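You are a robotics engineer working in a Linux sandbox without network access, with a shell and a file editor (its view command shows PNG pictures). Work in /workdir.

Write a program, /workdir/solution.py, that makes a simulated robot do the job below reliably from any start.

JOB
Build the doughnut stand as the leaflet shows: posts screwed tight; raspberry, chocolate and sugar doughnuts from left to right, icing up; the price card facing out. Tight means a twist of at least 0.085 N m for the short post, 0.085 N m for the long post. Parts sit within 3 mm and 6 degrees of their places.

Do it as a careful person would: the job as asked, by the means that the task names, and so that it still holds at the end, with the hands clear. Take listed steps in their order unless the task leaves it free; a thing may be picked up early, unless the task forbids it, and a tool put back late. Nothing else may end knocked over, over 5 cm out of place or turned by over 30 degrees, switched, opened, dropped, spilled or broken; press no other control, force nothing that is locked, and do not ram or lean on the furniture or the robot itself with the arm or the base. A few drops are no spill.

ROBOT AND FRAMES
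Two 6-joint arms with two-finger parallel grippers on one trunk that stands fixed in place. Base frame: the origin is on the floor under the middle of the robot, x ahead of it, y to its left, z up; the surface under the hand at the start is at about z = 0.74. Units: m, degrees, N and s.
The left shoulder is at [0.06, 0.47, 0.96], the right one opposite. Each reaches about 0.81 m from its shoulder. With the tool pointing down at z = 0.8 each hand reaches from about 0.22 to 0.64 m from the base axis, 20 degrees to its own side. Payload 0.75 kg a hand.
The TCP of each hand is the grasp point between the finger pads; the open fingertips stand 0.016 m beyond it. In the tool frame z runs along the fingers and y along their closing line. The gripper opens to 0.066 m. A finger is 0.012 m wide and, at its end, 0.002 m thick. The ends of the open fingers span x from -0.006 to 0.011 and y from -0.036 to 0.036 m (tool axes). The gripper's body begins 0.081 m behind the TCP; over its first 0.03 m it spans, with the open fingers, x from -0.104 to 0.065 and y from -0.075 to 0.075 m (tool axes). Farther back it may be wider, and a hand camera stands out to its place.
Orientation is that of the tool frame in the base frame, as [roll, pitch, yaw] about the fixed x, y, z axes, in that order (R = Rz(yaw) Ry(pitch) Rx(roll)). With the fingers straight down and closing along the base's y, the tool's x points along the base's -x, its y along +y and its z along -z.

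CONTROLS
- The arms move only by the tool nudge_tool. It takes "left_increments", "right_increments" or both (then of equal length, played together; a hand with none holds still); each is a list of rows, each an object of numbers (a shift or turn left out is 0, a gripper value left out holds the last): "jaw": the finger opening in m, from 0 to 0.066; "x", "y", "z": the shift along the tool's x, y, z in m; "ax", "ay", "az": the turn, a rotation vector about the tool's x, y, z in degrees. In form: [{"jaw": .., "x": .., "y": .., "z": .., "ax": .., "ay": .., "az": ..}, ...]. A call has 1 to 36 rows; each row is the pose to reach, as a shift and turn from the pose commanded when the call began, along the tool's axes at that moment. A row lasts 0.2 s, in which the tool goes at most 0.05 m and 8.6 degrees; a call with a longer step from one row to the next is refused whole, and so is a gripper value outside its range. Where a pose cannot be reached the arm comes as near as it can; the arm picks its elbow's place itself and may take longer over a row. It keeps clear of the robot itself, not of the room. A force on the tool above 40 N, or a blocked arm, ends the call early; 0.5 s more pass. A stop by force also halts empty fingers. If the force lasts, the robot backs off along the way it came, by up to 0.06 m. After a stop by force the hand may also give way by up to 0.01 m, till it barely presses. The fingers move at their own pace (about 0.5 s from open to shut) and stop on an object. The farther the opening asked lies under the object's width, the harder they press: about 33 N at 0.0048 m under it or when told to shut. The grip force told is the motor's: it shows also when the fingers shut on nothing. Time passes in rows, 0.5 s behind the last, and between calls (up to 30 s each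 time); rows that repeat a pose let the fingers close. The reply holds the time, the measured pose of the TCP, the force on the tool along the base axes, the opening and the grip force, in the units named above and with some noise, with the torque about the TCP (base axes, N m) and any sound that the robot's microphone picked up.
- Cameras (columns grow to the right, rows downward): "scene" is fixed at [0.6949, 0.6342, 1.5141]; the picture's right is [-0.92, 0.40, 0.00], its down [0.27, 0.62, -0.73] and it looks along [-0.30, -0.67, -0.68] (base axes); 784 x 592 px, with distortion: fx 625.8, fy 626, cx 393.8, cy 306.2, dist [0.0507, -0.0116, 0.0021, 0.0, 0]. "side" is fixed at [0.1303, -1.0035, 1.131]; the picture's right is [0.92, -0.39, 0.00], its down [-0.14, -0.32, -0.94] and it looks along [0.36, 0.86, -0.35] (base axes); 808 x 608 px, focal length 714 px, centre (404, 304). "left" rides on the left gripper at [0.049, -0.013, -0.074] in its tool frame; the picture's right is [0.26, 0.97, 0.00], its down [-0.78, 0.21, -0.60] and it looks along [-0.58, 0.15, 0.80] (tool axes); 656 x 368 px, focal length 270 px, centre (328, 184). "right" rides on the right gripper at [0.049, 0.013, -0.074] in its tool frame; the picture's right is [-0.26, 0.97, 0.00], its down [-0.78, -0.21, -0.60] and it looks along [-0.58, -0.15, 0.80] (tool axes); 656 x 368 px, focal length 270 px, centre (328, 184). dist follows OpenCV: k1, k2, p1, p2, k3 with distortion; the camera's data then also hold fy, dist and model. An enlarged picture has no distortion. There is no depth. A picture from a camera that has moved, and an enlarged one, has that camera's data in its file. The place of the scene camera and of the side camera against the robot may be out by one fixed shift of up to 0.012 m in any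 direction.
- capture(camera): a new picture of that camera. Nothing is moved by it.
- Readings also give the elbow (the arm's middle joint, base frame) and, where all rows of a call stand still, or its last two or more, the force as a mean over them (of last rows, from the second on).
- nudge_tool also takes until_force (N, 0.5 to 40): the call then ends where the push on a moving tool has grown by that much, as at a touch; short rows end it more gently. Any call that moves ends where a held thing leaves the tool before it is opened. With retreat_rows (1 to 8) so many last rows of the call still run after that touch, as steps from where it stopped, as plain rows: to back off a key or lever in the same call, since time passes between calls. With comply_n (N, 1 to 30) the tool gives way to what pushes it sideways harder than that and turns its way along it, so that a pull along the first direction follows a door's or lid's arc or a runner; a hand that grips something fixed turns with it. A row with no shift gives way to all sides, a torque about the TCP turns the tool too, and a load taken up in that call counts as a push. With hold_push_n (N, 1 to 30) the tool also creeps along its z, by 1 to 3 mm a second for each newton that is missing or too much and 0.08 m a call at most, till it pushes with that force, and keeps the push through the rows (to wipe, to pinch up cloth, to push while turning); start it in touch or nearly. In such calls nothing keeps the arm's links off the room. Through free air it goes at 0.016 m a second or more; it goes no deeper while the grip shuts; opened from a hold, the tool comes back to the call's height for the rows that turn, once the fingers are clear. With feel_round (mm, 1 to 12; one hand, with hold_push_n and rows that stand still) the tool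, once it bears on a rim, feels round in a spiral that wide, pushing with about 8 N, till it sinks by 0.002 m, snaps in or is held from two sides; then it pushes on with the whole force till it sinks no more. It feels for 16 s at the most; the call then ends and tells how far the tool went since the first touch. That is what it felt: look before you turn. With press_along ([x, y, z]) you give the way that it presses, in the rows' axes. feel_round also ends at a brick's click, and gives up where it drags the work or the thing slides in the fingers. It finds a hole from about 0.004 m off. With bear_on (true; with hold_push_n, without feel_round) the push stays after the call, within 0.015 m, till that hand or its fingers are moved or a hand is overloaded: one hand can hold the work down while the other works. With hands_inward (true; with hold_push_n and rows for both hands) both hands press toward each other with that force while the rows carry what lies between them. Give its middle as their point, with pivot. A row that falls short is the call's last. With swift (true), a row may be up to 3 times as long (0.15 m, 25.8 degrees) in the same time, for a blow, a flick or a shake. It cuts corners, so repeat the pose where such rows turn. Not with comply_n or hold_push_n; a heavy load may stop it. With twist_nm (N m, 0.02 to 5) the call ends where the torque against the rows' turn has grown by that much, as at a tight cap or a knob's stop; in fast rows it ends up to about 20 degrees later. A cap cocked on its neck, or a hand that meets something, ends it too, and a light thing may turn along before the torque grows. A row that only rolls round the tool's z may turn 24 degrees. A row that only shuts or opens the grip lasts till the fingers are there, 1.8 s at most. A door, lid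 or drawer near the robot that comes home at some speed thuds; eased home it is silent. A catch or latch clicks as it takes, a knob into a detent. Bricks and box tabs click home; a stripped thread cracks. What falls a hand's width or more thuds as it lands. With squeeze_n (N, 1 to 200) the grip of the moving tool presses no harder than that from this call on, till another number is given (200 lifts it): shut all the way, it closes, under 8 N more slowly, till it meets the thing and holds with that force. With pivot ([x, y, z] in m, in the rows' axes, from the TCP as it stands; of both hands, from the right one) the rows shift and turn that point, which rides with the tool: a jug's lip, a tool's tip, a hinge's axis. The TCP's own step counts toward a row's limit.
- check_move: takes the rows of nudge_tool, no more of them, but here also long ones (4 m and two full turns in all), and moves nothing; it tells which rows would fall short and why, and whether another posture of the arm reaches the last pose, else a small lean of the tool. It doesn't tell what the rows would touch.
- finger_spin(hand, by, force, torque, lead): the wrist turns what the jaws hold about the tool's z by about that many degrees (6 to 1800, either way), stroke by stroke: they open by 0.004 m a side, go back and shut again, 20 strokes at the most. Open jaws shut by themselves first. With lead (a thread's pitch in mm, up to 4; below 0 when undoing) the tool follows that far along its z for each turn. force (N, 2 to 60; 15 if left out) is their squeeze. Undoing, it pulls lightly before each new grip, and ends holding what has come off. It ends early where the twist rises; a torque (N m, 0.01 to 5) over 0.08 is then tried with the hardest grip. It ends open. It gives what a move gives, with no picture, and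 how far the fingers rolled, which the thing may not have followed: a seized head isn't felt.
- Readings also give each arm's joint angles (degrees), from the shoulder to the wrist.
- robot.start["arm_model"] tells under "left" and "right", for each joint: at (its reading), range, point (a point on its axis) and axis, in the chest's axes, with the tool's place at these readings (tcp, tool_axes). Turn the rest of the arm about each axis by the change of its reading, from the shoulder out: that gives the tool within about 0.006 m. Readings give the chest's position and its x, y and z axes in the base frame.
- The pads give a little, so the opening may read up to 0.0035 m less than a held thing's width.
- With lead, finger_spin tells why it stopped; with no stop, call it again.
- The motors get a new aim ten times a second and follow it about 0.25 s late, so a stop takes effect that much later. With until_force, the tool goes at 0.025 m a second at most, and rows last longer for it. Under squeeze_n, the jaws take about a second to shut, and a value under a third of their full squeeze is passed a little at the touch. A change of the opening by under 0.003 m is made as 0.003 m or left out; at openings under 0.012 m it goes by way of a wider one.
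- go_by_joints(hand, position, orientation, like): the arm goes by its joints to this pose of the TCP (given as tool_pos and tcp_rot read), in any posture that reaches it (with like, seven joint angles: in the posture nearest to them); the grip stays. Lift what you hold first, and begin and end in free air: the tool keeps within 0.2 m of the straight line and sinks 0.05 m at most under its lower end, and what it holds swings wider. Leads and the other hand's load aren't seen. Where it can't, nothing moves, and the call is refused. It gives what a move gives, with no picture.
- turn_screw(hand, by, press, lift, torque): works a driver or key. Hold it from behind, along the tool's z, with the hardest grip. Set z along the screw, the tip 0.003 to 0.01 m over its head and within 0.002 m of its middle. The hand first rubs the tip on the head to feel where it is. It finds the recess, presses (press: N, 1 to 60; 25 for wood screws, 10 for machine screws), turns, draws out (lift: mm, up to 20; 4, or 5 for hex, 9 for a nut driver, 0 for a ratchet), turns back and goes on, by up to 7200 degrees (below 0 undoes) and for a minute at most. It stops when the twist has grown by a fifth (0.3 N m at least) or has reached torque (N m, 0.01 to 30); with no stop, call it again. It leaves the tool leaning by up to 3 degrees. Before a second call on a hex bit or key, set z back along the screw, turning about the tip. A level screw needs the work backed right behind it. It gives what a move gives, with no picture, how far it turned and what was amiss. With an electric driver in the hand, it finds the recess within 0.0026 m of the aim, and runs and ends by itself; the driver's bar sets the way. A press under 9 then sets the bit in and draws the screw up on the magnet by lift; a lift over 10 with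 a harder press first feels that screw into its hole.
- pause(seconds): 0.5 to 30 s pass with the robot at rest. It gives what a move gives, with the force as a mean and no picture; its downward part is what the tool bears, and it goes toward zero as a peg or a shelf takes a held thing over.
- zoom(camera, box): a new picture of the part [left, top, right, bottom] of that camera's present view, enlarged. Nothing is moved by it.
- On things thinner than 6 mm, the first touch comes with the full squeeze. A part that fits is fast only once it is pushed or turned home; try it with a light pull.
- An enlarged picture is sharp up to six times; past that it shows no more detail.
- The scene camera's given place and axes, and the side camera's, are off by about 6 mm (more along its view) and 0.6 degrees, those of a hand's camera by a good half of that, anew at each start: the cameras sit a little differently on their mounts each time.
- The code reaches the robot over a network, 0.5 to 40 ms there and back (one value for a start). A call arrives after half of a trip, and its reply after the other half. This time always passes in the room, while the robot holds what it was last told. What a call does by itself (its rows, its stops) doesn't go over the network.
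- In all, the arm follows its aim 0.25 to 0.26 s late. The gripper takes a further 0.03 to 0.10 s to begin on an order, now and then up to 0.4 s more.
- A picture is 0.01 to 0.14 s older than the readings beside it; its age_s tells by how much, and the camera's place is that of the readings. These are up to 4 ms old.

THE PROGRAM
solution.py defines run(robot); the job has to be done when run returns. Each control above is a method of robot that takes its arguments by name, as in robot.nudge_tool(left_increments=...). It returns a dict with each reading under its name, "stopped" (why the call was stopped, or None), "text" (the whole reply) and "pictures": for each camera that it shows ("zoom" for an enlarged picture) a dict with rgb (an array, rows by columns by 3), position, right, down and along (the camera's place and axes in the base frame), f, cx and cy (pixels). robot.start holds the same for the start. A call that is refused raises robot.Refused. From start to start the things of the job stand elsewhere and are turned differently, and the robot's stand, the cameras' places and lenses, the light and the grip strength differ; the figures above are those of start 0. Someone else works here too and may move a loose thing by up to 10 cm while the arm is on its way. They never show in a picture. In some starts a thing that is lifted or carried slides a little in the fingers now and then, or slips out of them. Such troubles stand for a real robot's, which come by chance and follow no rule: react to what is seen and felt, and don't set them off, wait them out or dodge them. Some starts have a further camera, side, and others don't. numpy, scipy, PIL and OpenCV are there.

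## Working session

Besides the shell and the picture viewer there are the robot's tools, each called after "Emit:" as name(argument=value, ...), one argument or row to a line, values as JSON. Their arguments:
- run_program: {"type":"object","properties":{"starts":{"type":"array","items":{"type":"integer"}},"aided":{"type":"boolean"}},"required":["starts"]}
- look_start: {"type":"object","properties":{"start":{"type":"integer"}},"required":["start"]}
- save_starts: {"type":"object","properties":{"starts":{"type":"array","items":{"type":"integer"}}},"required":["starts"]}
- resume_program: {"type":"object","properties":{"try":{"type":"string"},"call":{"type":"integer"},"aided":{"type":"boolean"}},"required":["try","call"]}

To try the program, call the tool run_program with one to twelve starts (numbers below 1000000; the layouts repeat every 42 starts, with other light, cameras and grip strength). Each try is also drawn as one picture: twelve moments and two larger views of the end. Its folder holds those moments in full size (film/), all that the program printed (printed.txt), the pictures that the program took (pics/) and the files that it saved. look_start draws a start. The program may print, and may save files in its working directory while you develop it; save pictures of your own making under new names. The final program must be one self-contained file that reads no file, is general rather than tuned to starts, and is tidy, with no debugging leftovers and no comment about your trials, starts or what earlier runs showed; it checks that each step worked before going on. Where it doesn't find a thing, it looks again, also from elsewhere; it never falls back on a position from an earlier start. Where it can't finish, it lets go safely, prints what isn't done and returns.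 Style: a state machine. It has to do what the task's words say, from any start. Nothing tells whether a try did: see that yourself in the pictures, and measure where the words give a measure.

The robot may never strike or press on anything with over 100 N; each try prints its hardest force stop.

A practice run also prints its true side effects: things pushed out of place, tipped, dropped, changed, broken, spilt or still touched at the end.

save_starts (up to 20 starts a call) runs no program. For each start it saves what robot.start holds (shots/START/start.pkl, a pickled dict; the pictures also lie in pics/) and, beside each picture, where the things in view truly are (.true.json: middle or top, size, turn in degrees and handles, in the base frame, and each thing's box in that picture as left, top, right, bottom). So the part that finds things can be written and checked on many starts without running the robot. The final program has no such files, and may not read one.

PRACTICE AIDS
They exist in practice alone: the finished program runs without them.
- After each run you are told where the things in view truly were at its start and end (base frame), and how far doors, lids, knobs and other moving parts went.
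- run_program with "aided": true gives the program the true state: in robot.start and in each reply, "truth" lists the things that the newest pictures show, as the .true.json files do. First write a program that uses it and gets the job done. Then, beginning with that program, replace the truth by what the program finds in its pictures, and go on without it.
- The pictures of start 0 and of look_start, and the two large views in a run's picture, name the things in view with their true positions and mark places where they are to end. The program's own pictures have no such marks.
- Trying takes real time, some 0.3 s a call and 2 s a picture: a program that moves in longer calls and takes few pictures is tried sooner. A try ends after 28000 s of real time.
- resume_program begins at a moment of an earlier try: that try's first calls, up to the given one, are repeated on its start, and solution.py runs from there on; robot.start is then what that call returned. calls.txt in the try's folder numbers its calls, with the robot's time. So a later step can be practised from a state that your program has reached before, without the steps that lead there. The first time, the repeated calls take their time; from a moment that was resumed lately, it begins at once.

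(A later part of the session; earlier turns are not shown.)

```bash
cd /workdir && cat src/10_head.py src/40_view.py src/58_things.py
```

```text
"""Builds the doughnut stand of the leaflet."""
from enum import Enum, auto

import cv2
import numpy as np
from scipy import ndimage
from scipy.optimize import least_squares
from scipy.spatial.transform import Rotation

# ---------------------------------------------------------------- the parts (m)
TABLE = 0.740
TRAY = TABLE + 0.006
SLAB = np.array([0.270, 0.130, 0.025])
MARBLE = TABLE + 0.028
# Places on the stand: origin in the middle of the marble's top, -y towards the customer.
STUDS = np.array([[-0.085, 0.022, 0.0], [0.0, 0.022, 0.0], [0.085, 0.022, 0.0]])
STUD_HEIGHT = 0.017
SLOT = np.array([0.0, -0.048, 0.0])
BRASS = np.array([0.074, 0.012, 0.011])
DISC_RADIUS, DISC_HEIGHT = 0.029, 0.009
RING_RADIUS, RING_HEIGHT = 0.029, 0.021
POST_RADIUS, FERRULE = 0.007, 0.011
POST_LENGTHS = {"short post": 0.085, "long post": 0.106}
THREAD_START = DISC_HEIGHT + 0.004      # a post's foot over the marble when its thread begins to bite
THREAD_TURNS, THREAD_PITCH = 4.0, 0.001
CARD = np.array([0.060, 0.003, 0.046])
RACK, RACK_HOLES, RACK_FLOOR = np.array([0.180, 0.060, 0.030]), (-0.06, 0.0, 0.06), 0.008
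HOLDER, HOLDER_FLOOR = np.array([0.076, 0.052, 0.012]), 0.012
LEAFLET, LEAFLET_LEAN = np.array([0.43, 0.30]), 0.25
# What goes on each stud, from left to right as the customer sees it.
POSTS = ("short post", "long post", "short post")
FLAVOURS, RING_COUNTS = ("raspberry", "chocolate", "sugar"), (3, 4, 3)
OVERTURNED = "overturned doughnut"      # one that lies icing down, which hides its flavour
PART_COUNTS = {"disc": 3, "short post": 2, "long post": 1, "card": 1, **dict(zip(FLAVOURS, RING_COUNTS))}
UP = np.array([0.0, 0.0, 1.0])


class Setback(Exception):
    """A step did not work out; the state machine looks again and repeats it."""


# ---------------------------------------------------------------- pictures
TABLE_TINT = np.array([-0.16, -0.08])   # log(red / green) and log(blue / green) of the table in white light


def picture_pose(picture):
    u, _, v = np.linalg.svd(np.array([picture["right"], picture["down"], picture["along"]], float).T)
    return pose(picture["position"], u @ v)


def ramp(values, zero, one):
    return np.clip((values - zero) / (one - zero), 0.0, 1.0)


class View:
    """A picture of a hand's camera, with that camera's pose and colour ratings for each pixel."""

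    def __init__(self, picture, arm):
        self.rgb = np.asarray(picture["rgb"])
        self.focal = picture["f"]
        self.centre = np.array([picture["cx"], picture["cy"]]) - 0.5
        self.arm, self.q, self.opening = arm, arm.q.copy(), arm.opening
        self.smooth = cv2.GaussianBlur(self.rgb.astype(np.float32), (0, 0), 0.8)
        self.open = self.beside_fingers()
        self.red, self.blue, self.light = self.balance()

    @property
    def pose(self):
        return self.arm.tool_at(self.q) @ self.arm.mount()

    def project(self, points, camera=None):
        local = apply(inverse(self.pose if camera is None else camera), points)
        return local[..., :2] / np.maximum(local[..., 2:], 1e-3) * self.focal + self.centre

    def sample(self, image, pixels):
        pixels = np.clip(pixels, -1e4, 1e4).astype(np.float32)
        return cv2.remap(image, pixels[..., 0], pixels[..., 1], cv2.INTER_LINEAR)

    def merit(self):
        """How well each pixel shows the table: near, steep and unhidden counts most."""
        rows, columns = np.indices(self.open.shape, np.float32)
        across, down = (columns - self.centre[0]) / self.focal, (rows - self.centre[1]) / self.focal
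        x, y, z, height = self.pose[2]
        steep = np.maximum(-(x * across + y * down + z) / np.sqrt(across ** 2 + down ** 2 + 1), 0.01)
        return (self.open * ramp(steep, 0.35, 0.9) / ((height - TABLE) / steep + 0.1) ** 2).astype(np.float32)

    def beside(self, shapes, camera=None):
        """The pixels that none of these convex shapes covers."""
        mask = np.ones(self.rgb.shape[:2], np.uint8)
        for shape in shapes:
            cv2.fillConvexPoly(mask, cv2.convexHull(np.clip(self.project(shape, camera), -2e4, 2e4).astype(np.int32)), 0)
        return mask

    def beside_fingers(self):
        mask = self.beside([finger_section(near, side, self.opening) + finger_section(far, side, self.opening)
                            for side in (-1, 1) for near, far in zip(FINGER, FINGER[1:])], self.arm.mount())
        margin = int(self.focal * (0.015 if self.arm.errors.any() else 0.06))
        return cv2.erode(mask, np.ones((2 * margin + 1,) * 2, np.uint8)).astype(np.float32)

    def balance(self):
        """The pixels' red and blue tint and their lightness, without the colour cast that the table shows.

        What is overexposed stays white.
        """
        logs = np.log(self.smooth + 4.0)
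        tint = np.stack([logs[..., 0] - logs[..., 1], logs[..., 2] - logs[..., 1]], -1)
        greenish = ((tint.sum(-1) < -0.13) & (np.abs(tint[..., 0] - tint[..., 1] + 0.05) < 0.33) & (tint[..., 0] < 0.04)
                    & (self.smooth[..., 1] > 60) & (self.open > 0))
        known = self.arm.table_tint
        if greenish.mean() > (0.25 if known is not None else 0.02):
            known = np.r_[np.median(tint[greenish], axis=0), np.median(self.smooth[..., 1][greenish])]
        elif known is None:
            known = np.r_[TABLE_TINT, 130.0]
        self.arm.table_tint = known
        cast = np.insert(known[:2] - TABLE_TINT, 1, 0.0).astype(np.float32)
        red, green, blue = np.moveaxis(np.minimum(logs - cast, np.log(np.float32(259)) - cast.max()), -1, 0)
        return red - green, blue - green, self.smooth[..., 1] / np.float32(known[2])

    # ---- ratings from 0 to 1 for each pixel
    @property
    def warmth(self):
        return self.red - self.blue

    @property
    def table(self):
        warmth = self.warmth
        return (ramp(self.red + self.blue, -0.09, -0.15) * ramp(warmth, 0.14, 0.08) * ramp(warmth, -0.38, -0.30)
                * ramp(self.light, 0.25, 0.35))

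    @property
    def tray(self):
        return ramp(self.warmth, -0.33, -0.43) * ramp(self.light, 0.15, 0.25)

    @property
    def ground(self):
        return np.maximum(self.table, self.tray)

    @property
    def white(self):
        return ramp(np.abs(self.red + self.blue), 0.14, 0.09) * ramp(np.abs(self.warmth), 0.2, 0.13) * ramp(self.light, 0.6, 0.8)

    @property
    def plain(self):
        return np.maximum(self.ground, self.white)

    @property
    def warm(self):
        return ramp(self.warmth, 0.10, 0.18) * ramp(self.red, -0.04, 0.01)

    @property
    def brass(self):
        return ramp(self.blue, -0.65, -0.85) * ramp(self.red + 0.4 * self.blue, 0.05, -0.05)

    @property
    def dark(self):
        return ramp(self.light, 0.72, 0.55) * (1 - self.ground) * ramp(self.warmth, 0.25, 0.15)

    @property
    def crimson(self):
        return ramp(self.red, 0.5, 0.8) * ramp(self.blue, -0.15, 0.0) * ramp(self.red + np.log(self.light + 0.01), -0.4, -0.1)


def outline(view, camera, shape, count):
    """Points on the outline of a convex shape, their pixels and the outward normals there."""
    pixels = view.project(shape, camera)
    hull = cv2.convexHull(pixels.astype(np.float32), returnPoints=False)[:, 0]
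    after = np.roll(hull, -1)
    edges = pixels[after] - pixels[hull]
    lengths = np.linalg.norm(edges, axis=1) + 1e-9
    ends = np.cumsum(lengths)
    stations = (np.arange(count) + 0.5) / count * ends[-1]
    index = np.searchsorted(ends, stations)
    part = (1 - (ends[index] - stations) / lengths[index])[:, None]
    points = shape[hull[index]] * (1 - part) + shape[after[index]] * part
    normals = edges[index][:, ::-1] * (1, -1) / lengths[index, None]
    placed = view.project(points, camera)
    outward = np.sign(np.sum(normals * (placed - pixels[hull].mean(0)), axis=1))
    return points, placed, normals * outward[:, None]


def find_edges(view, pixels, normals, reach, inside, outside):
    """Seeks along each normal the step from inside to outside; gives its pixel and whether it is there."""
    band = int(np.clip(view.focal / 45, 6, 14))
    steps = np.arange(-reach - band - 2, reach + band + 2.1, 0.5)
    lines = pixels[:, None] + steps[None, :, None] * normals[:, None]
    within = ndimage.uniform_filter1d(view.sample(inside, lines), band, axis=1)
    without = ndimage.uniform_filter1d(view.sample(outside, lines), band, axis=1)
    shift = band // 2 + 2
    score = np.roll(within, shift, axis=1) * np.roll(without, -shift, axis=1)
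    slope = np.linalg.norm(np.gradient(view.sample(view.smooth, lines), axis=1), axis=2)
    slope *= view.sample(view.open, lines) > 0.99
    rating = ramp(score, 0.3, 0.7) * slope * (np.abs(steps) <= reach) * (1 - 0.3 * np.abs(steps) / reach)
    best = np.clip(rating.argmax(1), 1, len(steps) - 2)
    each = np.arange(len(pixels))
    before, peak, after = (slope[each, best + k] for k in (-1, 0, 1))
    fine = np.clip(0.5 * (before - after) / np.minimum(before - 2 * peak + after, -1e-3), -1, 1)
    return pixels + (steps[best] + 0.5 * fine)[:, None] * normals, rating[each, best] > 1.0


def fit_shape(views, shape, guess, spread, rate, reaches, frame=None, count=120, keep=None, unhidden=lambda view: view.open):
    """Fits a convex shape's pose to its outlines in the views.

    spread: how far the pose may leave the guess, along and about its own axes (m, degrees).
    rate: gives a view's ratings of the inside and the outside. reaches: search widths (m), wide to narrow.
    frame: gives a view's camera pose in the frame of the fit; the base frame if left out.
    keep, unhidden: tell which points of the shape, and which pixels of a view, are to be used.
    Returns the pose and the share of the outline in view that agrees with it.
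    """
    spread, state, support = np.asarray(spread, float), np.zeros(6), 0.0
    sights = [(view, view.pose if frame is None else frame(view), unhidden(view), rate(view)) for view in views]
    for reach in reaches:
        placed, found, in_view = guess @ from_twist(state * spread), [], 0
        for view, camera, usable, (inside, outside) in sights:
            points, pixels, normals = outline(view, inverse(placed) @ camera, shape, count)
            pixel_size = np.linalg.norm(apply(placed, points.mean(0)) - camera[:3, 3]) / view.focal
            hits, good = find_edges(view, pixels, normals, np.clip(reach / pixel_size, 2, 150), inside, outside)
            wanted = view.sample(usable, pixels[None])[0] > 0.99
            if keep is not None:
                wanted &= keep(points)
            good &= wanted
            in_view += wanted.sum()
            found.append((view, camera, points[good], hits[good], normals[good] * pixel_size))
        if sum(len(entry[2]) for entry in found) < 10:
            return guess, 0.0
        noise = max(reach / 6, 0.0003)

        def misses(x):
            moved = guess @ from_twist(x * spread)
            return np.concatenate([np.sum((view.project(apply(moved, points), camera) - hits) * scale, axis=1)
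                                   for view, camera, points, hits, scale in found])

        def residuals(x):
            scaled = misses(x) / noise
            return np.r_[np.sign(scaled) * np.sqrt(np.log1p(scaled ** 2)), x]

        state = least_squares(residuals, state, method="lm", diff_step=None, max_nfev=120).x
        support = np.sum(np.abs(misses(state)) < max(reach / 2, 0.0008)) / max(in_view, count / 3)
    return guess @ from_twist(state * spread), support


# ---------------------------------------------------------------- the loose parts
def post_shape(length):
    """The wooden part of a post, above its brass ferrule."""
    dome = [(POST_RADIUS * np.cos(a), length + POST_RADIUS * (np.sin(a) - 1)) for a in np.radians([0, 20, 40, 60, 80])]
    return lathe([(POST_RADIUS, FERRULE)] + dome, 32)


def rate_disc(view):
    return 1 - np.maximum(view.ground, ramp(view.light, 0.8, 1.1)), 1 - view.dark


def rate_ring(view):
    return 1 - view.ground, np.maximum(view.plain, view.dark)


def rate_post(view):
    return view.warm * (1 - view.brass) * ramp(view.light, 0.25, 0.4), np.ones_like(view.warm)


def rate_card(view):
    body = ramp(view.light, 0.95, 0.75) * (1 - view.ground) * ramp(view.warmth, 0.25, 0.15)
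    width = int(view.focal / 40) | 1
    return cv2.morphologyEx(body, cv2.MORPH_CLOSE, np.ones((width, width), np.uint8)), 1 - body


def rate_rack(view):
    return view.warm, view.ground


DISC_SHAPE = lathe([(DISC_RADIUS, 0.0), (DISC_RADIUS, DISC_HEIGHT - 0.0008), (DISC_RADIUS - 0.0008, DISC_HEIGHT)])
# A doughnut's coating makes its outline sit a little high.
RING_SHAPE = lathe([(0.019 + 0.0095 * np.cos(a), 0.0015 + RING_HEIGHT / 2 * (1 + np.sin(a)))
                    for a in np.radians(np.arange(-90, 91, 15))])
CARD_SHAPE = block(np.r_[-CARD[:2] / 2, 0.0], np.r_[CARD[:2] / 2, CARD[2]])
RACK_SHAPE = block(np.r_[-RACK[:2] / 2, 0.002], np.r_[RACK[:2] / 2, RACK[2]])
# For each kind of part: its shape, its rating, its radius and height, its width in the grip, the squeeze it takes.
KINDS = {"disc": (DISC_SHAPE, rate_disc, DISC_RADIUS, DISC_HEIGHT, (0.053, 0.061), 200),
         "card": (CARD_SHAPE, rate_card, CARD[1] / 2, CARD[2], (0.001, 0.005), 200)}
KINDS.update({name: (RING_SHAPE, rate_ring, RING_RADIUS, RING_HEIGHT, (0.044, 0.060), 3.0) for name in (*FLAVOURS, OVERTURNED)})
KINDS.update({name: (post_shape(length), rate_post, POST_RADIUS, length, (0.011, 0.016), 200)
              for name, length in POST_LENGTHS.items()})
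PAD = 0.008 * UP    # where the pads hold a post or the card, in the tool frame


class Thing:
    """A part, with its origin in the middle of its foot."""

    def __init__(self, kind, frame):
        self.kind, self.pose = kind, frame
        self.moves = self.setbacks = 0
        self.shape, self.rate, self.radius, self.height, self.grip_range, self.squeeze = KINDS[kind]

    @property
    def place(self):
        return self.pose[:3, 3]

    @property
    def middle(self):
        return apply(self.pose, self.height / 2 * UP)

    @property
    def is_upright(self):
        return self.pose[2, 2] > np.cos(np.radians(15.0))

    @property
    def is_ring(self):
        return self.shape is RING_SHAPE

    @property
    def is_round(self):
        return self.kind == "disc" or self.is_ring

    @property
    def open_jaw(self):
        return WIDE_OPEN if self.is_round else 0.036

    @property
    def release_jaw(self):
        return WIDE_OPEN if self.is_round else 2 * self.radius + 0.012

    def obstacle(self):
        if self.kind == "card":
            return prism(self.place, self.place[2] + self.height, (CARD[0] / 2, 0.0), self.radius, heading(self.pose[:3, 0]))
        axis = self.pose[:3, 2]
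        slant = np.hypot(axis[0], axis[1])
        top = self.middle[2] + self.height / 2 * abs(axis[2]) + self.radius * slant
        return prism(self.middle, top, (self.height / 2 * slant, 0.0), self.radius, heading(axis))

    def grip_rotations(self, tilt):
        """The tool rotations with this tilt against the part's axis in which the pads lie square on it."""
        if self.kind == "card":
            return [tool_rotation(heading(self.pose[:3, 0]) + turn, tilt) for turn in (0, 180)]
        slant = np.eye(3) if self.is_upright else self.pose[:3, :3]
        return [slant @ tool_rotation(azimuth, tilt) for azimuth in range(0, 360, 10)]

    def grip_pose(self, rotation):
        """The tool pose with this rotation at which the pads lie on the part."""
        if self.is_round:
            depth, gap = (0.004, 0.002) if self.kind == "disc" else (0.007, 0.003)
            tilt = np.radians(lean(rotation[:, 2] @ self.pose[:3, :3]))
            pad, height = FINGERTIP - depth * UP, gap + depth * np.cos(tilt) + 0.0055 * np.sin(tilt)
        elif self.is_upright:
            pad, height = PAD, self.height - (0.008 if self.kind == "card" else 0.012)
        else:
            pad, height = FINGERTIP - 0.0035 * UP, self.height - 0.016
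        return pose(apply(self.pose, height * UP) - rotation @ pad, rotation)

    def in_grip(self, tool):
        """The part's pose in the tool frame once the pads have centred it and set it square."""
        held = inverse(tool) @ self.pose
        axis, across = held[:3, 2] * (1, 0, 1) / np.hypot(held[0, 2], held[2, 2]), np.array([0.0, np.sign(held[1, 1]), 0.0])
        height = (PAD - held[:3, 3]) @ axis
        return pose(apply(held, height * UP) * (1, 0, 1) - height * axis, np.column_stack([np.cross(across, axis), across, axis]))

    def hull_points(self):
        """A few points all over the part, in its own frame."""
        if self.kind == "card":
            return block(CARD_SHAPE.min(0), CARD_SHAPE.max(0), 0.02)
        return lathe([(self.radius, z) for z in np.linspace(0, self.height, int(self.height / 0.02) + 2)], 10)

    def is_clear(self, points):
        """Which points have an outline to go by: a disc's wall mirrors the ground, and holders hide a part's foot."""
        return points[:, 2] > (-1.0 if self.is_ring else {"disc": 0.007, "card": 0.014}.get(self.kind, 0.03))

    def fit(self, views, guess, spread, rough=True):
        """The part's pose and its support. A doughnut's topping makes its outline too ragged for a narrow search."""
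        reaches = (0.012, 0.005, 0.003) if self.is_ring else (0.012, 0.005, 0.002, 0.0015)
        return fit_shape(views, self.shape, guess, spread, self.rate, reaches[0 if rough else 1:], keep=self.is_clear)

    def fit_fallen(self, views):
        """The pose and the support of a part that may lie on something or lean on it."""
        if not self.is_round:
            return self.fit(views, self.pose, (0.006, 0.006, 0.006, 8.0, 8.0, 0.01))
        guesses = [from_twist(np.r_[self.middle + rise * UP, slant, 0.0]) @ pose(-self.height / 2 * UP)
                   for rise in (0.0, 0.012) for slant in ((0, 0), (28, 0), (-28, 0), (0, 28), (0, -28))]
        return max((self.fit(views, guess, (0.01, 0.01, 0.01, 15.0, 15.0, 0.01)) for guess in guesses), key=lambda fit: fit[1])

    def fit_held(self, view, held):
        """The part's pose in the tool frame and its support; between the pads it can only slide and swing."""
        shape, swings, keep = apply(held, self.shape) - PAD, (0,), None
        if self.is_ring:
            middle = shape.mean(0)
            shape = middle + (shape - middle) * (1.025, (view.opening + 0.0025) / (2 * RING_RADIUS), 1.0)
            spread = (0.0015, 0.0002, 0.0002, 0.03, 0.1, 0.01)
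        elif self.kind == "disc":
            spread, keep = (0.003, 0.001, 0.0005, 0.3, 0.6, 0.01), lambda points: self.is_clear(apply(inverse(held), points + PAD))
        else:
            spread, swings = (0.002, 0.0005, 0.001, 1.0, 4.0, 1.0), (0, 6, -6, 12, -12, 18, -18, 26, -26, 34, -34)
        best, best_support = held, 0.0
        for swing in swings:
            found, support = fit_shape([view], shape, pose(PAD, rot_y(swing)), spread, self.rate, (0.006, 0.002, 0.001),
                                       frame=lambda _: view.arm.mount(), keep=keep)
            if support > best_support + 0.03:
                best, best_support = found @ pose(-PAD) @ held, support
            if best_support > 0.9:
                break
        return best, best_support


def top_colours(views, frame):
    """The mean lightness, crimson and warmth of the top of a doughnut with this pose."""
    points, samples = apply(frame, lathe([(radius, 0.019) for radius in (0.014, 0.018, 0.022)], 36)), []
    for view in views:
        pixels = view.project(points)[None]
        samples.append([view.sample(rating * view.open, pixels).sum() for rating in (view.light, view.crimson, view.warmth, 1.0)])
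    *sums, count = np.sum(samples, axis=0)
    return np.array(sums) / max(count, 1.0)


def top_ring(view, foot, counts):
    """Seen from straight above a stack with this foot: how surely it shows, how many doughnuts it has, and the top one."""
    fits = [fit_shape([view], RING_SHAPE, shifted(foot, RING_HEIGHT * (count - 1) * UP), (0.004, 0.004, 0.02, 0.01, 0.01, 0.01),
                      rate_ring, (0.007, 0.003)) for count in counts]
    found, support = max(fits, key=lambda fit: fit[1])
    light, crimson, warmth = top_colours([view], found)
    if light < 0.7 and warmth < 0.3:
        return support, 0, None
    return support, max(1, round((found[2, 3] - foot[2, 3]) / RING_HEIGHT) + 1), Thing(flavour_of(light, crimson, warmth), found)


def card_slide(view, held):
    """How far the held card has slid along its length, by the near end of its top edge; its faces only mirror."""
    end, steps = np.sign(held[0, 0]), np.arange(-0.009, 0.009, 0.0001)
    lines = [[(end * (CARD[0] / 2 + step), y, CARD[2]) for step in steps] for y in (-0.0006, 0.0, 0.0006)]
    light = view.sample(view.light, view.project(apply(held, lines), view.arm.mount())).mean(0)
    rise = ndimage.gaussian_filter1d(np.log(light + 0.15), 4, order=1)
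    peaks = (rise >= ndimage.maximum_filter1d(rise, 15)) & (rise > 0.4 * rise.max())
    return end * steps[np.argmax(peaks)]
```

```bash
cd /workdir/dev && cat t77.py && python3 t77.py 045_start64 880 950 right sugar 2>&1 | cut -c1-260
```

```text
from t52 import *
r=Run(sys.argv[1],globals());a,b=int(sys.argv[2]),int(sys.argv[3]);h=sys.argv[4];what=sys.argv[5]
np.set_printoptions(precision=1)
for c in r.calls[a-1:b]:
    p=c['reply']
    if h+'_tool_pos' not in p:print(c['n'],c['name'],[(x['centre'],x.get('tilt'),x['yaw']) for x in (c['truth'] or []) if what in x['name']]);continue
    rows=c['kw'].get(h+'_increments',[{}]);t=[x for x in (c['truth'] or []) if what in x['name']]
    print(c['n'],c['name'][:7],len(rows),'az%.0f jaw%.0f'%(rows[-1].get('az',0),rows[-1].get('jaw',0)*1e3),np.array(p[h+'_tool_pos'])*1e3,'op%.1f'%(p[h+'_opening']*1e3),np.array(p[h+'_force']),p.get('stopped'),p.get('sound'),[(x['centre'],x.get('tilt'),x['yaw']) for x in t])
880 nudge_t 4 az0 jaw66 [397.3 -31.3 858.2] op66.1 [ 0.1  0.5 -2.1] None None [([0.396, -0.042, 0.808], 0, -79.0), ([0.648, -0.367, 0.755], 12, -102.0), ([0.395, -0.04, 0.787], 0, 33.0)]
881 nudge_t 12 az-58 jaw66 [384.2  -8.  890.5] op66.1 [-2.3 -5.5 -0.6] None None [([0.396, -0.042, 0.808], 0, -79.0), ([0.648, -0.367, 0.755], 12, -102.0), ([0.395, -0.04, 0.787], 0, 33.0)]
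882 capture [([0.396, -0.042, 0.808], 0, -79.0), ([0.648, -0.367, 0.755], 12, -102.0), ([0.395, -0.04, 0.787], 0, 33.0)]
883 nudge_t 24 az126 jaw66 [ 636.  -367.6  828.2] op66.1 [0.1 0.6 0.7] None None [([0.396, -0.042, 0.808], 0, -79.0), ([0.648, -0.367, 0.755], 12, -102.0), ([0.395, -0.04, 0.787], 0, 33.0)]
884 capture [([0.396, -0.042, 0.808], 0, -79.0), ([0.648, -0.367, 0.755], 12, -102.0), ([0.395, -0.04, 0.787], 0, 33.0)]
885 nudge_t 4 az-1 jaw66 [ 642.6 -364.9  792.1] op66.1 [-6.5 -1.6  1.3] None None [([0.396, -0.042, 0.808], 0, -79.0), ([0.648, -0.367, 0.755], 12, -102.0), ([0.395, -0.04, 0.787], 0, 33.0)]
886 capture [([0.396, -0.042, 0.808], 0, -79.0), ([0.648, -0.367, 0.755], 12, -102.0), ([0.395, -0.04, 0.787], 0, 33.0)]
887 nudge_t 4 az-0 jaw66 [ 647.6 -361.8  773.7] op66.1 [-7.1 -2.5  1. ] None None [([0.396, -0.042, 0.808], 0, -79.0), ([0.648, -0.367, 0.755], 12, -102.0), ([0.395, -0.04, 0.787], 0, 33.0)]
888 nudge_t 4 az0 jaw66 [ 648.1 -361.6  766. ] op66.1 [-6.6 -2.3  1. ] None None [([0.396, -0.042, 0.808], 0, -79.0), ([0.648, -0.367, 0.755], 12, -102.0), ([0.395, -0.04, 0.787], 0, 33.0)]
889 nudge_t 9 az-0 jaw0 [ 648.8 -361.8  766.2] op48.6 [ 1.   0.5 -0.3] None None [([0.396, -0.042, 0.808], 0, -79.0), ([0.65, -0.366, 0.755], 11, -101.0), ([0.395, -0.04, 0.787], 0, 33.0)]
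890 nudge_t 5 az0 jaw0 [ 650.6 -361.9  792.2] op48.6 [-1.5 -0.5 -2.2] None None [([0.396, -0.042, 0.808], 0, -79.0), ([0.652, -0.366, 0.781], 11, -100.0), ([0.395, -0.04, 0.787], 0, 33.0)]
891 capture [([0.396, -0.042, 0.808], 0, -79.0), ([0.652, -0.366, 0.781], 11, -100.0), ([0.395, -0.04, 0.787], 0, 33.0)]
892 nudge_t 20 az-45 jaw0 [387.8 -35.1 896.1] op48.6 [0.  0.7 0.8] None None [([0.396, -0.042, 0.808], 0, -79.0), ([0.392, -0.04, 0.885], 7, -52.0), ([0.395, -0.04, 0.787], 0, 33.0)]
893 capture [([0.396, -0.042, 0.808], 0, -79.0), ([0.392, -0.04, 0.885], 7, -52.0), ([0.395, -0.04, 0.787], 0, 33.0)]
894 nudge_t 3 az0 jaw0 [390.5 -34.5 884.8] op48.6 [-2.4 -3.3 -0.3] None None [([0.396, -0.042, 0.808], 0, -79.0), ([0.395, -0.04, 0.874], 7, -52.0), ([0.395, -0.04, 0.787], 0, 33.0)]
895 nudge_t 1 az0 jaw0 [392.4 -33.7 886.7] op48.6 [ 0.4  1.9 -1.5] None None [([0.396, -0.042, 0.808], 0, -79.0), ([0.396, -0.039, 0.876], 7, -52.0), ([0.395, -0.04, 0.787], 0, 33.0)]
896 nudge_t 1 az-0 jaw0 [393.5 -33.8 889. ] op48.6 [ 2.9  2.7 -1.5] None None [([0.396, -0.042, 0.808], 0, -79.0), ([0.398, -0.039, 0.878], 7, -52.0), ([0.395, -0.04, 0.787], 0, 33.0)]
897 nudge_t 1 az0 jaw0 [391.9 -36.  885.6] op48.6 [-0.3 -0.3  1. ] None None [([0.396, -0.042, 0.808], 0, -79.0), ([0.396, -0.041, 0.875], 7, -52.0), ([0.395, -0.04, 0.787], 0, 33.0)]
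898 nudge_t 6 az-0 jaw0 [393.4 -34.8 848.2] op48.6 [-1.   0.9  1.3] None None [([0.396, -0.042, 0.808], 0, -79.0), ([0.398, -0.04, 0.837], 7, -52.0), ([0.395, -0.04, 0.787], 0, 33.0)]
899 nudge_t 3 az-1 jaw0 [392.  -35.4 840.1] op48.6 [-1.9 -2.7  1.1] None None [([0.396, -0.042, 0.808], 0, -79.0), ([0.397, -0.041, 0.831], 4, -51.0), ([0.395, -0.04, 0.787], 0, 33.0)]
900 nudge_t 1 az0 jaw0 [393.4 -34.4 842.9] op48.6 [ 1.   1.  -3.1] None None [([0.396, -0.042, 0.808], 0, -79.0), ([0.398, -0.04, 0.833], 3, -51.0), ([0.395, -0.04, 0.787], 0, 33.0)]
901 nudge_t 1 az0 jaw0 [393.1 -33.4 843.7] op48.6 [ 2.4  3.6 -2. ] None None [([0.396, -0.042, 0.808], 0, -79.0), ([0.398, -0.039, 0.834], 4, -51.0), ([0.395, -0.04, 0.787], 0, 33.0)]
902 nudge_t 1 az-0 jaw0 [392.1 -34.8 841.5] op48.6 [ 2.2  1.7 -1.1] None None [([0.396, -0.042, 0.808], 0, -79.0), ([0.397, -0.04, 0.832], 4, -51.0), ([0.395, -0.04, 0.787], 0, 33.0)]
903 nudge_t 1 az-0 jaw0 [392.  -34.7 842.4] op48.6 [-2.2 -2.8 -0.9] None None [([0.396, -0.042, 0.808], 0, -79.0), ([0.397, -0.04, 0.833], 4, -51.0), ([0.395, -0.04, 0.787], 0, 33.0)]
904 nudge_t 4 az0 jaw66 [392.3 -34.3 843.3] op65.7 [ 1.4  1.5 -1. ] None None [([0.396, -0.042, 0.808], 0, -79.0), ([0.397, -0.04, 0.829], 0, -50.0), ([0.395, -0.04, 0.787], 0, 33.0)]
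905 nudge_t 4 az0 jaw66 [389.1 -44.3 879.4] op65.7 [ 2.3  4.8 -1.5] None None [([0.396, -0.042, 0.808], 0, -79.0), ([0.397, -0.04, 0.829], 0, -50.0), ([0.395, -0.04, 0.787], 0, 33.0)]
906 nudge_t 16 az-79 jaw66 [383.8  -9.2 887.4] op65.7 [-3.9 -7.2 -1.1] None None [([0.396, -0.042, 0.808], 0, -79.0), ([0.397, -0.04, 0.829], 0, -50.0), ([0.395, -0.04, 0.787], 0, 33.0)]
907 capture [([0.396, -0.042, 0.808], 0, -79.0), ([0.397, -0.04, 0.829], 0, -50.0), ([0.395, -0.04, 0.787], 0, 33.0)]
908 nudge_t 15 az76 jaw66 [398.1 -28.8 879.8] op65.7 [3.4 5.2 0.2] None None [([0.396, -0.042, 0.808], 0, -79.0), ([0.397, -0.04, 0.829], 0, -50.0), ([0.395, -0.04, 0.787], 0, 33.0)]
909 capture [([0.396, -0.042, 0.808], 0, -79.0), ([0.397, -0.04, 0.829], 0, -50.0), ([0.395, -0.04, 0.787], 0, 33.0)]
910 nudge_t 6 az-1 jaw66 [399.  -31.1 847.1] op65.7 [-0.3  1.8  2. ] None None [([0.396, -0.042, 0.808], 0, -79.0), ([0.397, -0.04, 0.829], 0, -50.0), ([0.395, -0.04, 0.787], 0, 33.0)]
911 nudge_t 5 az-1 jaw66 [396.3 -31.5 837.3] op65.7 [-0.1 -0.4  1.9] None None [([0.396, -0.042, 0.808], 0, -79.0), ([0.397, -0.04, 0.829], 0, -50.0), ([0.395, -0.04, 0.787], 0, 33.0)]
912 nudge_t 1 az1 jaw66 [394.3 -31.7 835.6] op65.7 [ 2.   2.  -1.9] None None [([0.396, -0.042, 0.808], 0, -79.0), ([0.397, -0.04, 0.829], 0, -50.0), ([0.395, -0.04, 0.787], 0, 33.0)]
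913 nudge_t 1 az-0 jaw66 [400.5 -27.1 844.1] op65.7 [ 3.1  4.4 -0.6] None None [([0.396, -0.042, 0.808], 0, -79.0), ([0.397, -0.04, 0.829], 0, -50.0), ([0.395, -0.04, 0.787], 0, 33.0)]
914 nudge_t 1 az0 jaw66 [396.6 -30.5 839.2] op65.7 [3.1 4.8 0. ] None None [([0.396, -0.042, 0.808], 0, -79.0), ([0.397, -0.04, 0.829], 0, -50.0), ([0.395, -0.04, 0.787], 0, 33.0)]
915 nudge_t 9 az-1 jaw0 [396.1 -32.2 838.4] op50.2 [-2.4 -1.9  0.4] None None [([0.396, -0.042, 0.808], 0, -79.0), ([0.395, -0.041, 0.83], 0, -50.0), ([0.395, -0.04, 0.787], 0, 33.0)]
916 nudge_t 2 az0 jaw0 [395.6 -33.8 842.7] op50.2 [ 4.   4.8 -1.1] None None [([0.396, -0.042, 0.808], 0, -79.0), ([0.395, -0.043, 0.834], 0, -50.0), ([0.395, -0.04, 0.787], 0, 33.0)]
917 nudge_t 4 az-0 jaw66 [396.3 -32.9 842.9] op66.1 [2.7 3.5 0.2] None None [([0.396, -0.042, 0.808], 0, -79.0), ([0.394, -0.044, 0.829], 0, -50.0), ([0.395, -0.04, 0.787], 0, 33.0)]
918 nudge_t 4 az0 jaw66 [395.7 -34.  875.6] op66.1 [ 0.   0.6 -2.2] None None [([0.396, -0.042, 0.808], 0, -79.0), ([0.394, -0.044, 0.829], 0, -50.0), ([0.395, -0.04, 0.787], 0, 33.0)]
919 nudge_t 15 az-75 jaw66 [384.1 -10.1 887.6] op66.1 [-1.8 -4.6 -0.1] None None [([0.396, -0.042, 0.808], 0, -79.0), ([0.394, -0.044, 0.829], 0, -50.0), ([0.395, -0.04, 0.787], 0, 33.0)]
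920 capture [([0.396, -0.042, 0.808], 0, -79.0), ([0.394, -0.044, 0.829], 0, -50.0), ([0.395, -0.04, 0.787], 0, 33.0)]
921 nudge_t 15 az76 jaw66 [396.9 -32.4 879.9] op66.1 [ 3.8  6.  -0.1] None None [([0.396, -0.042, 0.808], 0, -79.0), ([0.394, -0.044, 0.829], 0, -50.0), ([0.395, -0.04, 0.787], 0, 33.0)]
922 capture [([0.396, -0.042, 0.808], 0, -79.0), ([0.394, -0.044, 0.829], 0, -50.0), ([0.395, -0.04, 0.787], 0, 33.0)]
923 nudge_t 6 az-1 jaw66 [396.1 -34.4 847.2] op66.1 [-0.4 -0.1  1. ] None None [([0.396, -0.042, 0.808], 0, -79.0), ([0.394, -0.044, 0.829], 0, -50.0), ([0.395, -0.04, 0.787], 0, 33.0)]
924 nudge_t 5 az0 jaw66 [395.3 -35.  839.1] op66.1 [1.1 1.4 1.1] None None [([0.396, -0.042, 0.808], 0, -79.0), ([0.394, -0.044, 0.829], 0, -50.0), ([0.395, -0.04, 0.787], 0, 33.0)]
925 nudge_t 9 az-0 jaw0 [395.1 -34.6 839.4] op48.6 [ 0.4  0.2 -0.1] None None [([0.394, -0.043, 0.808], 0, -66.0), ([0.395, -0.041, 0.834], 4, -44.0), ([0.393, -0.042, 0.787], 0, 44.0)]
926 nudge_t 2 az0 jaw0 [397.2 -32.3 841.2] op49.0 [-3.4 -5.9  0. ] None None [([0.394, -0.043, 0.808], 0, -66.0), ([0.398, -0.039, 0.836], 4, -44.0), ([0.393, -0.042, 0.787], 0, 44.0)]
927 nudge_t 1 az0 jaw0 [397.9 -31.8 845.3] op49.0 [-4.1 -5.  -1.4] None None [([0.394, -0.043, 0.808], 0, -66.0), ([0.398, -0.039, 0.84], 4, -44.0), ([0.393, -0.042, 0.787], 0, 44.0)]
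928 nudge_t 1 az-0 jaw0 [396.4 -31.1 842.1] op48.6 [ 2.4  3.4 -0.3] None None [([0.394, -0.043, 0.808], 0, -66.0), ([0.396, -0.039, 0.837], 3, -46.0), ([0.393, -0.042, 0.787], 0, 44.0)]
929 nudge_t 1 az0 jaw0 [397.3 -32.2 842.4] op49.0 [-1.  -3.4 -0.7] None None [([0.394, -0.043, 0.808], 0, -66.0), ([0.397, -0.04, 0.837], 2, -46.0), ([0.393, -0.042, 0.787], 0, 44.0)]
930 nudge_t 1 az0 jaw0 [396.5 -30.7 842.7] op49.0 [-2.2 -3.8 -0.9] None None [([0.394, -0.043, 0.808], 0, -66.0), ([0.397, -0.038, 0.837], 3, -46.0), ([0.393, -0.042, 0.787], 0, 44.0)]
931 nudge_t 1 az-0 jaw0 [397.3 -30.4 844.7] op48.6 [-1.7 -1.4  0. ] None None [([0.394, -0.043, 0.808], 0, -66.0), ([0.397, -0.038, 0.839], 3, -46.0), ([0.393, -0.042, 0.787], 0, 44.0)]
932 nudge_t 1 az0 jaw0 [397.3 -30.6 843.8] op48.6 [2.5 3.5 0. ] None None [([0.394, -0.043, 0.808], 0, -66.0), ([0.397, -0.038, 0.838], 2, -46.0), ([0.393, -0.042, 0.787], 0, 44.0)]
933 nudge_t 4 az-0 jaw66 [397.2 -31.2 842.6] op65.7 [ 0.6  1.6 -0.2] None None [([0.394, -0.043, 0.808], 0, -66.0), ([0.397, -0.038, 0.829], 0, -46.0), ([0.393, -0.042, 0.787], 0, 44.0)]
934 nudge_t 4 az0 jaw66 [397.8 -31.4 878. ] op65.7 [-0.9 -0.2 -2.3] None None [([0.394, -0.043, 0.808], 0, -66.0), ([0.397, -0.038, 0.829], 0, -46.0), ([0.393, -0.042, 0.787], 0, 44.0)]
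935 nudge_t 15 az-75 jaw66 [382.8  -9.9 885.7] op65.7 [-3.6 -8.1 -0.2] None None [([0.394, -0.043, 0.808], 0, -66.0), ([0.397, -0.038, 0.829], 0, -46.0), ([0.393, -0.042, 0.787], 0, 44.0)]
936 capture [([0.394, -0.043, 0.808], 0, -66.0), ([0.397, -0.038, 0.829], 0, -46.0), ([0.393, -0.042, 0.787], 0, 44.0)]
937 nudge_t 15 az76 jaw66 [399.5 -29.1 881.2] op65.7 [ 5.   6.7 -0.9] None None [([0.394, -0.043, 0.808], 0, -66.0), ([0.397, -0.038, 0.829], 0, -46.0), ([0.393, -0.042, 0.787], 0, 44.0)]
938 capture [([0.394, -0.043, 0.808], 0, -66.0), ([0.397, -0.038, 0.829], 0, -46.0), ([0.393, -0.042, 0.787], 0, 44.0)]
939 nudge_t 6 az-1 jaw66 [397.7 -29.7 846.6] op65.7 [1.  0.6 1.4] None None [([0.394, -0.043, 0.808], 0, -66.0), ([0.397, -0.038, 0.829], 0, -46.0), ([0.393, -0.042, 0.787], 0, 44.0)]
940 nudge_t 4 az0 jaw66 [397.5 -30.  837.3] op65.7 [1.2 1.  1.9] None None [([0.394, -0.043, 0.808], 0, -66.0), ([0.397, -0.038, 0.829], 0, -46.0), ([0.393, -0.042, 0.787], 0, 44.0)]
941 nudge_t 9 az-0 jaw0 [397.9 -30.2 837.4] op49.4 [ 1.   1.6 -1.2] None None [([0.394, -0.043, 0.808], 0, -66.0), ([0.398, -0.038, 0.83], 0, -46.0), ([0.393, -0.042, 0.787], 0, 44.0)]
942 nudge_t 2 az0 jaw0 [395.9 -32.4 841.5] op49.4 [ 4.9  7.5 -1.4] None None [([0.394, -0.043, 0.808], 0, -66.0), ([0.396, -0.04, 0.834], 0, -46.0), ([0.393, -0.042, 0.787], 0, 44.0)]
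943 nudge_t 4 az-0 jaw66 [395.8 -32.5 841.2] op65.4 [-0.3 -0.1 -0.7] None None [([0.394, -0.043, 0.808], 0, -66.0), ([0.396, -0.04, 0.829], 0, -46.0), ([0.393, -0.042, 0.787], 0, 44.0)]
944 nudge_t 4 az0 jaw66 [396.  -33.2 876.3] op65.4 [ 0.1  0.1 -3. ] None None [([0.394, -0.043, 0.808], 0, -66.0), ([0.396, -0.04, 0.829], 0, -46.0), ([0.393, -0.042, 0.787], 0, 44.0)]
945 nudge_t 15 az-75 jaw66 [383.7  -8.5 888.3] op65.4 [-3.9 -7.7 -0.9] None None [([0.394, -0.043, 0.808], 0, -66.0), ([0.396, -0.04, 0.829], 0, -46.0), ([0.393, -0.042, 0.787], 0, 44.0)]
946 capture [([0.394, -0.043, 0.808], 0, -66.0), ([0.396, -0.04, 0.829], 0, -46.0), ([0.393, -0.042, 0.787], 0, 44.0)]
947 nudge_t 25 az154 jaw66 [ 262.2 -581.  1048.9] op65.4 [ 2.7 -1.7  1.4] None None [([0.394, -0.043, 0.808], 0, -66.0), ([0.396, -0.04, 0.829], 0, -46.0), ([0.393, -0.042, 0.787], 0, 44.0)]
948 nudge_t 1 az0 jaw0 [ 261.9 -581.  1048.5] op65.4 [ 2.1 -0.6  1.6] None None [([0.394, -0.043, 0.808], 0, -66.0), ([0.396, -0.04, 0.829], 0, -46.0), ([0.393, -0.042, 0.787], 0, 44.0)]
949 capture [([0.394, -0.043, 0.808], 0, -66.0), ([0.396, -0.04, 0.829], 0, -46.0), ([0.393, -0.042, 0.787], 0, 44.0)]
950 nudge_t 1 az0 jaw0 [ 261.3 -581.  1048.4] op65.4 [3.3 0.2 1.5] None None [([0.394, -0.043, 0.808], 0, -66.0), ([0.396, -0.04, 0.829], 0, -46.0), ([0.393, -0.042, 0.787], 0, 44.0)]
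```

```bash
cd /workdir && cat src/60_bench.py && sed -n '/^def plan_regrip/,/^def /p' src/65_plan.py
```

```text
# ---------------------------------------------------------------- what is known of the table
SURVEY_SPOTS = ((0.33, 0.55), (0.50, 0.58), (0.66, 0.52), (0.68, 0.28), (0.50, 0.32), (0.33, 0.28),
                (0.33, 0.02), (0.50, 0.04), (0.66, 0.02))
FLOORS = (TABLE + 0.002, TABLE + 0.014, MARBLE, MARBLE + 0.012)     # the heights at which a fallen part is sought
BLANKET = prism((0.5, 0.0), 0.875, (2.0, 2.0))              # covers all that stands on the table, but the leaflet
FAR_SIDE = prism((1.11, 0.0), 1.05, (0.5, 1.0), slope=0.3)  # covers the leaflet, wherever it stands


def box_on_table(frame, size):
    return prism(frame[:3, 3], TABLE + size[2], size[:2] / 2, yaw=heading(frame[:3, 0]))


def footprint_gap(places, obstacle):
    """The level distance from places to an obstacle's foot."""
    points = np.concatenate([places[..., :2], np.full(places.shape[:-1] + (1,), TABLE - 1.0)], -1)
    return clearance(points[..., None, :], [np.r_[obstacle[:8], 0.0]])


class Bench:
    """The table with all that is on it, and how far the stand is built."""

    def __init__(self):
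        self.stand, self.things = Stand(), []
        self.rack = self.holder = self.leaflet = self.tray = self.margins = None
        self.built = [[], [], []]                   # the kinds of the parts on each stud, from the bottom up
        self.turns = [0.0, 0.0, 0.0]                # how far each post has been turned
        self.twists = [0.0, 0.0, 0.0]               # the twist that each post was felt to withstand
        self.card_in_slot = self.inspected = False
        self.offsets = [0.0, 0.0, 0.0]              # how far each top doughnut lay off its post's middle at the end
        self.unchecked = None                       # the stud whose stack has changed since it was last seen

    def stack_top(self, stud):
        """The height at which the next doughnut comes to lie on this stud."""
        return MARBLE + DISC_HEIGHT + RING_HEIGHT * sum(kind in FLAVOURS for kind in self.built[stud])

    def fixtures(self):
        behind = apply(self.leaflet, (0.1, 0.0, 0.0))
        leaflet = prism(behind, TABLE + LEAFLET[1], (0.1, LEAFLET[0] / 2), yaw=heading(self.leaflet[:3, 0]),
                        slope=LEAFLET_LEAN)
        return [leaflet, box_on_table(self.rack, RACK), box_on_table(self.holder, HOLDER + 0.008 * UP), self.tray]

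    def stand_obstacles(self):
        yaw = heading(self.stand.pose[:3, 0])
        parts = [prism(self.stand.pose[:3, 3], MARBLE, SLAB[:2] / 2, yaw=yaw),
                 prism(self.stand.place(SLOT), MARBLE + (CARD[2] if self.card_in_slot else BRASS[2]),
                       BRASS[:2] / 2, yaw=yaw)]
        for stud, kinds in enumerate(self.built):
            place = self.stand.place(STUDS[stud])
            height = DISC_HEIGHT + POST_LENGTHS[POSTS[stud]] + 0.002 if len(kinds) > 1 else STUD_HEIGHT
            parts.append(prism(place, MARBLE + height, radius=POST_RADIUS if len(kinds) > 1 else 0.003))
            if kinds:
                parts.append(prism(place, self.stack_top(stud), radius=RING_RADIUS))
        return parts

    def obstacles(self, but=(), under=None):
        """All that stands on the table, but the given things and what lies under the given place."""
        if self.holder is None:
            return TRUNK + [BLANKET, FAR_SIDE]
        parts = TRUNK + self.fixtures() + self.stand_obstacles() + [thing.obstacle() for thing in self.things if thing not in but]
        return [part for part in parts if under is None or part[2] > under[2] + 0.002 or footprint_gap(under, part) > -0.002]

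    def floor_at(self, place):
        """The height of what a round part rests on here; half way at the tray's edge."""
        if footprint_gap(np.asarray(place), self.stand_obstacles()[0]) < 0:
            return MARBLE
        return TABLE + (TRAY - TABLE) * ramp(footprint_gap(np.asarray(place), self.tray), 0.024, -0.004)

    def lies_flat(self, thing):
        """Whether a round part lies level on the bare table or tray, clear of all that it could lean on."""
        gaps = [footprint_gap(thing.place, part) for part in self.obstacles(but=[thing]) if part is not self.tray]
        return (thing.pose[2, 2] > 0.998 and thing.place[2] < TRAY + 0.002 and min(gaps) > 0.024
                and not -0.008 < footprint_gap(thing.place, self.tray) < 0.028)

    def wanted(self, kind):
        """How many of a kind the stand still lacks; any doughnut that is not in sight may lie overturned."""
        if kind == OVERTURNED:
            return sum(map(self.missing, FLAVOURS))
        return PART_COUNTS[kind] - sum(kinds.count(kind) for kinds in self.built)

    def loose(self, kind):
        """The surest sightings of a kind, no more of them than are still wanted."""
        return [thing for thing in self.things if thing.kind == kind][:self.wanted(kind)]

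    def missing(self, kind):
        return self.wanted(kind) - len(self.loose(kind))

    def parts(self):
        return [thing for kind in KINDS for thing in self.loose(kind)]

    def strays(self):
        """The parts that lie awry or icing down, or on top of something."""
        return [thing for thing in self.parts() if thing.kind != "card"
                and (thing.kind == OVERTURNED or not thing.is_upright or thing.place[2] > TRAY + 0.01)]

    def adopt(self, thing):
        """Takes note of a part that has been found; False if it is known already or none of its kind is missing."""
        known = self.parts()
        if not self.missing(thing.kind) or any(np.linalg.norm(other.middle - thing.middle) < 0.012 for other in known):
            return False
        self.things = [thing] + [other for other in self.things if other in known or flat_distance(other.place, thing.place) > 0.04]
        return True

    def open_floor(self):
        """The cells of the map where a loose part can be."""
        behind = apply(inverse(self.leaflet), np.dstack([MAP, np.zeros(MAP.shape[:2])]))[..., 0]
        return (self.margins > 0) & (behind < 0.2)

    def read(self, atlas):
        """Finds the fixtures anew, with the card and the round parts that lie on the table."""
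        if self.tray is None:
            self.leaflet, self.margins = spot_leaflet(atlas), table_margins(atlas)
        self.tray = spot_tray(atlas)
        allowed = self.open_floor() & (footprint_gap(MAP, self.stand_obstacles()[0]) > 0.01)
        self.read_rack(atlas, allowed)
        allowed &= footprint_gap(MAP, box_on_table(self.rack, RACK)) > 0.012
        sightings = spot_round_things(atlas, allowed)
        self.read_holder(atlas, allowed, sightings)
        self.things = [Thing(kind, pose(np.r_[place, self.floor_at(place)])) for kind, place, _ in sightings
                       if footprint_gap(place, box_on_table(self.holder, HOLDER)) > 0.012]
        if not self.card_in_slot:
            self.things.append(Thing("card", self.holder @ pose((0.0, 0.0, HOLDER_FLOOR))))

    def read_posts(self, atlas):
        """Sees which posts stand in the rack, and which stand loose on their studs."""
        feet = [self.rack @ pose((x, 0.0, RACK_FLOOR)) for x in RACK_HOLES]
        self.things += [Thing(kind, foot) for foot in feet for kind in [atlas.post_at(foot[:3, 3])] if kind]
        for stud, kinds in enumerate(self.built):
            if kinds and not self.twists[stud]:
                stands = atlas.post_at(self.stand.place(STUDS[stud] + THREAD_START * UP)) is not None
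                kinds[1:], self.turns[stud] = [POSTS[stud]] * stands, self.turns[stud] * stands

    def seek(self, kind, views):
        """The likeliest sightings of a part that has fallen or has been put aside."""
        tall = self.stand_obstacles()[1:] + [thing.obstacle() for thing in self.things if thing.kind in POSTS]
        known = tall + self.fixtures()[1:3]
        atlas = Atlas(views, [prism_points(part, self.floor_at(part[:2]), 0.003) for part in known])
        allowed = self.open_floor() & (np.min([footprint_gap(MAP, part) for part in known + self.fixtures()[:1]], axis=0) > 0.003)
        allowed &= np.min([flat_distance(MAP, shoulder) for shoulder in SHOULDERS.values()], axis=0) < 0.76
        for thing in self.parts():
            allowed &= flat_distance(MAP, thing.place) > (0.035 if kind in POSTS else 0.025)
        if kind in POSTS:
            place, score = spot_standing_post(atlas, allowed)
            foot = np.r_[place, self.floor_at(place)]
            sightings = [(pose(foot), score * (atlas.post_at(foot) == kind))]
            sightings += [spot_lying_post(atlas, POST_LENGTHS[kind], floor, allowed) for floor in FLOORS]
        else:
            sightings = [(pose(np.r_[place, floor]), score) for floor in FLOORS
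                         for seen, place, score in spot_round_things(atlas, allowed, floor, "plain", 0.3)
                         if (seen == "disc") == (kind == "disc")]
        return [Thing(kind, frame) for frame, score in sorted(sightings, key=lambda sighting: -sighting[1])[:3] if score > 0.3]

    def read_rack(self, atlas, allowed):
        guess, score = spot_block(RACK, *(atlas.layer(rating, TABLE + RACK[2]) for rating in ("warm", "ground")), allowed)
        if score < 0.55:
            raise Setback("the rack of posts is not in sight")
        self.rack = fit_shape(atlas.nearest(guess[:3, 3], 6), RACK_SHAPE, guess, (0.01, 0.01, 0.0002, 0.01, 0.01, 4),
                              rate_rack, (0.012, 0.005, 0.003))[0]

    def read_holder(self, atlas, allowed, sightings):
        likely = allowed * (1.0 if self.holder is None else flat_distance(MAP, self.holder[:3, 3]) < 0.13)
        for _, place, score in sightings:
            likely = likely * (1 - 0.5 * ramp(score, 0.8, 0.9) * (flat_distance(MAP, place) < 0.04))
        warm, ground = (atlas.layer(rating, TABLE + HOLDER[2]) for rating in ("warm", "ground"))
        holder, score = spot_block(HOLDER, np.maximum(warm, 0.8 * (1 - ground)), ground, likely)
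        if score > 0.55:
            self.holder = holder
        elif self.holder is None:
            raise Setback("the card's holder is not in sight")


def plan_regrip(arms, bench, ring, working):
    """The arm and the tool pose with which a doughnut on its post can be gripped, if need be by its upper part."""
    obstacles = bench.obstacles(under=ring.place)

    def option(arm, rotation, rise):
        grip = shifted(ring.grip_pose(rotation), rise * UP)
        tools = [grip, shifted(grip, 0.02 * UP), shifted(grip, 0.05 * UP), grip @ pose((0.0, 0.0, -0.04))]
        cost = awkwardness(arm, tools, WIDE_OPEN, obstacles, 0.6) + 3 * unseen_marble(arm, tools[-1], bench.stand)
        return cost + lean(rotation[:, 2]) / 15 + rise / 0.004 + 2 * (arm is not working), (arm, grip)

    return cheapest(option(arm, tool_rotation(azimuth, tilt), rise) for arm in arms for tilt in TILTS
                    for azimuth in range(0, 360, 15) for rise in (0.001, 0.005))[1]


class Spots:
    """The free spots for a part, each with how ill it suits the arm that is to take the part from there."""

    def __init__(self, bench, thing, receiver, keep_off=()):
        self.bench, self.thing, self.receiver, self.grip_costs = bench, thing, receiver, {}
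        others = [part for part in bench.obstacles(but=[thing]) if part is not bench.tray] + list(keep_off)
        gap = np.min([footprint_gap(MAP, part) for part in others], axis=0)
        away, span = flat_distance(MAP, thing.place), flat_distance(MAP, receiver.shoulder)
        free = (gap > 0.042) & (bench.margins > 0.05) & (np.abs(footprint_gap(MAP, bench.tray)) > 0.04)
        strains = 25 * np.maximum(span - 0.56, 0.0) + 4 * ramp(gap, 0.09, 0.042) ** 2 + 2 * away
        self.strains = np.where(free & (away > 0.04), strains, np.inf)

    def grip_cost(self, spot):
        key, moved = tuple(spot[:2, 3]), Thing(self.thing.kind, spot)
        if key not in self.grip_costs:
            self.grip_costs[key] = 15.0
            for tilt in dict.fromkeys(fitting_tilts(moved) + TILTS):
                if plan_pick(self.receiver, self.bench, moved, tilt, without=[self.thing])[1] is not None:
                    self.grip_costs[key] = tilt / 12 + 6 * (tilt not in fitting_tilts(moved)[:4])
                    break
        return self.grip_costs[key]

    def best(self, arm, held, tries=10):
        """The cost and the pose of the best spot on which this arm can set the part down, as it holds it."""
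        reach = 0.575 + HAND_LENGTH * np.sin(np.radians(lean(held[:3, 2])))
        strains, best = np.where(flat_distance(MAP, arm.shoulder) < reach, self.strains, np.inf), (np.inf, None)
        for _ in range(tries):
            place, strain = peak_of(-strains)
            if -strain + 1.0 >= best[0]:
                break
            spot = pose(np.r_[place, self.bench.floor_at(place)])
            cost = plan_put(arm, self.bench, self.thing, held, spot, 0.04, on_stand=False)[0] - strain
            if cost < best[0]:
                best = cheapest([best, (cost + self.grip_cost(spot), spot)])
            strains[flat_distance(MAP, place) < 0.03] = np.inf
        return best


def plan_ferry(arms, bench, thing, receiver, keep_off=(), caution=1.0):
```

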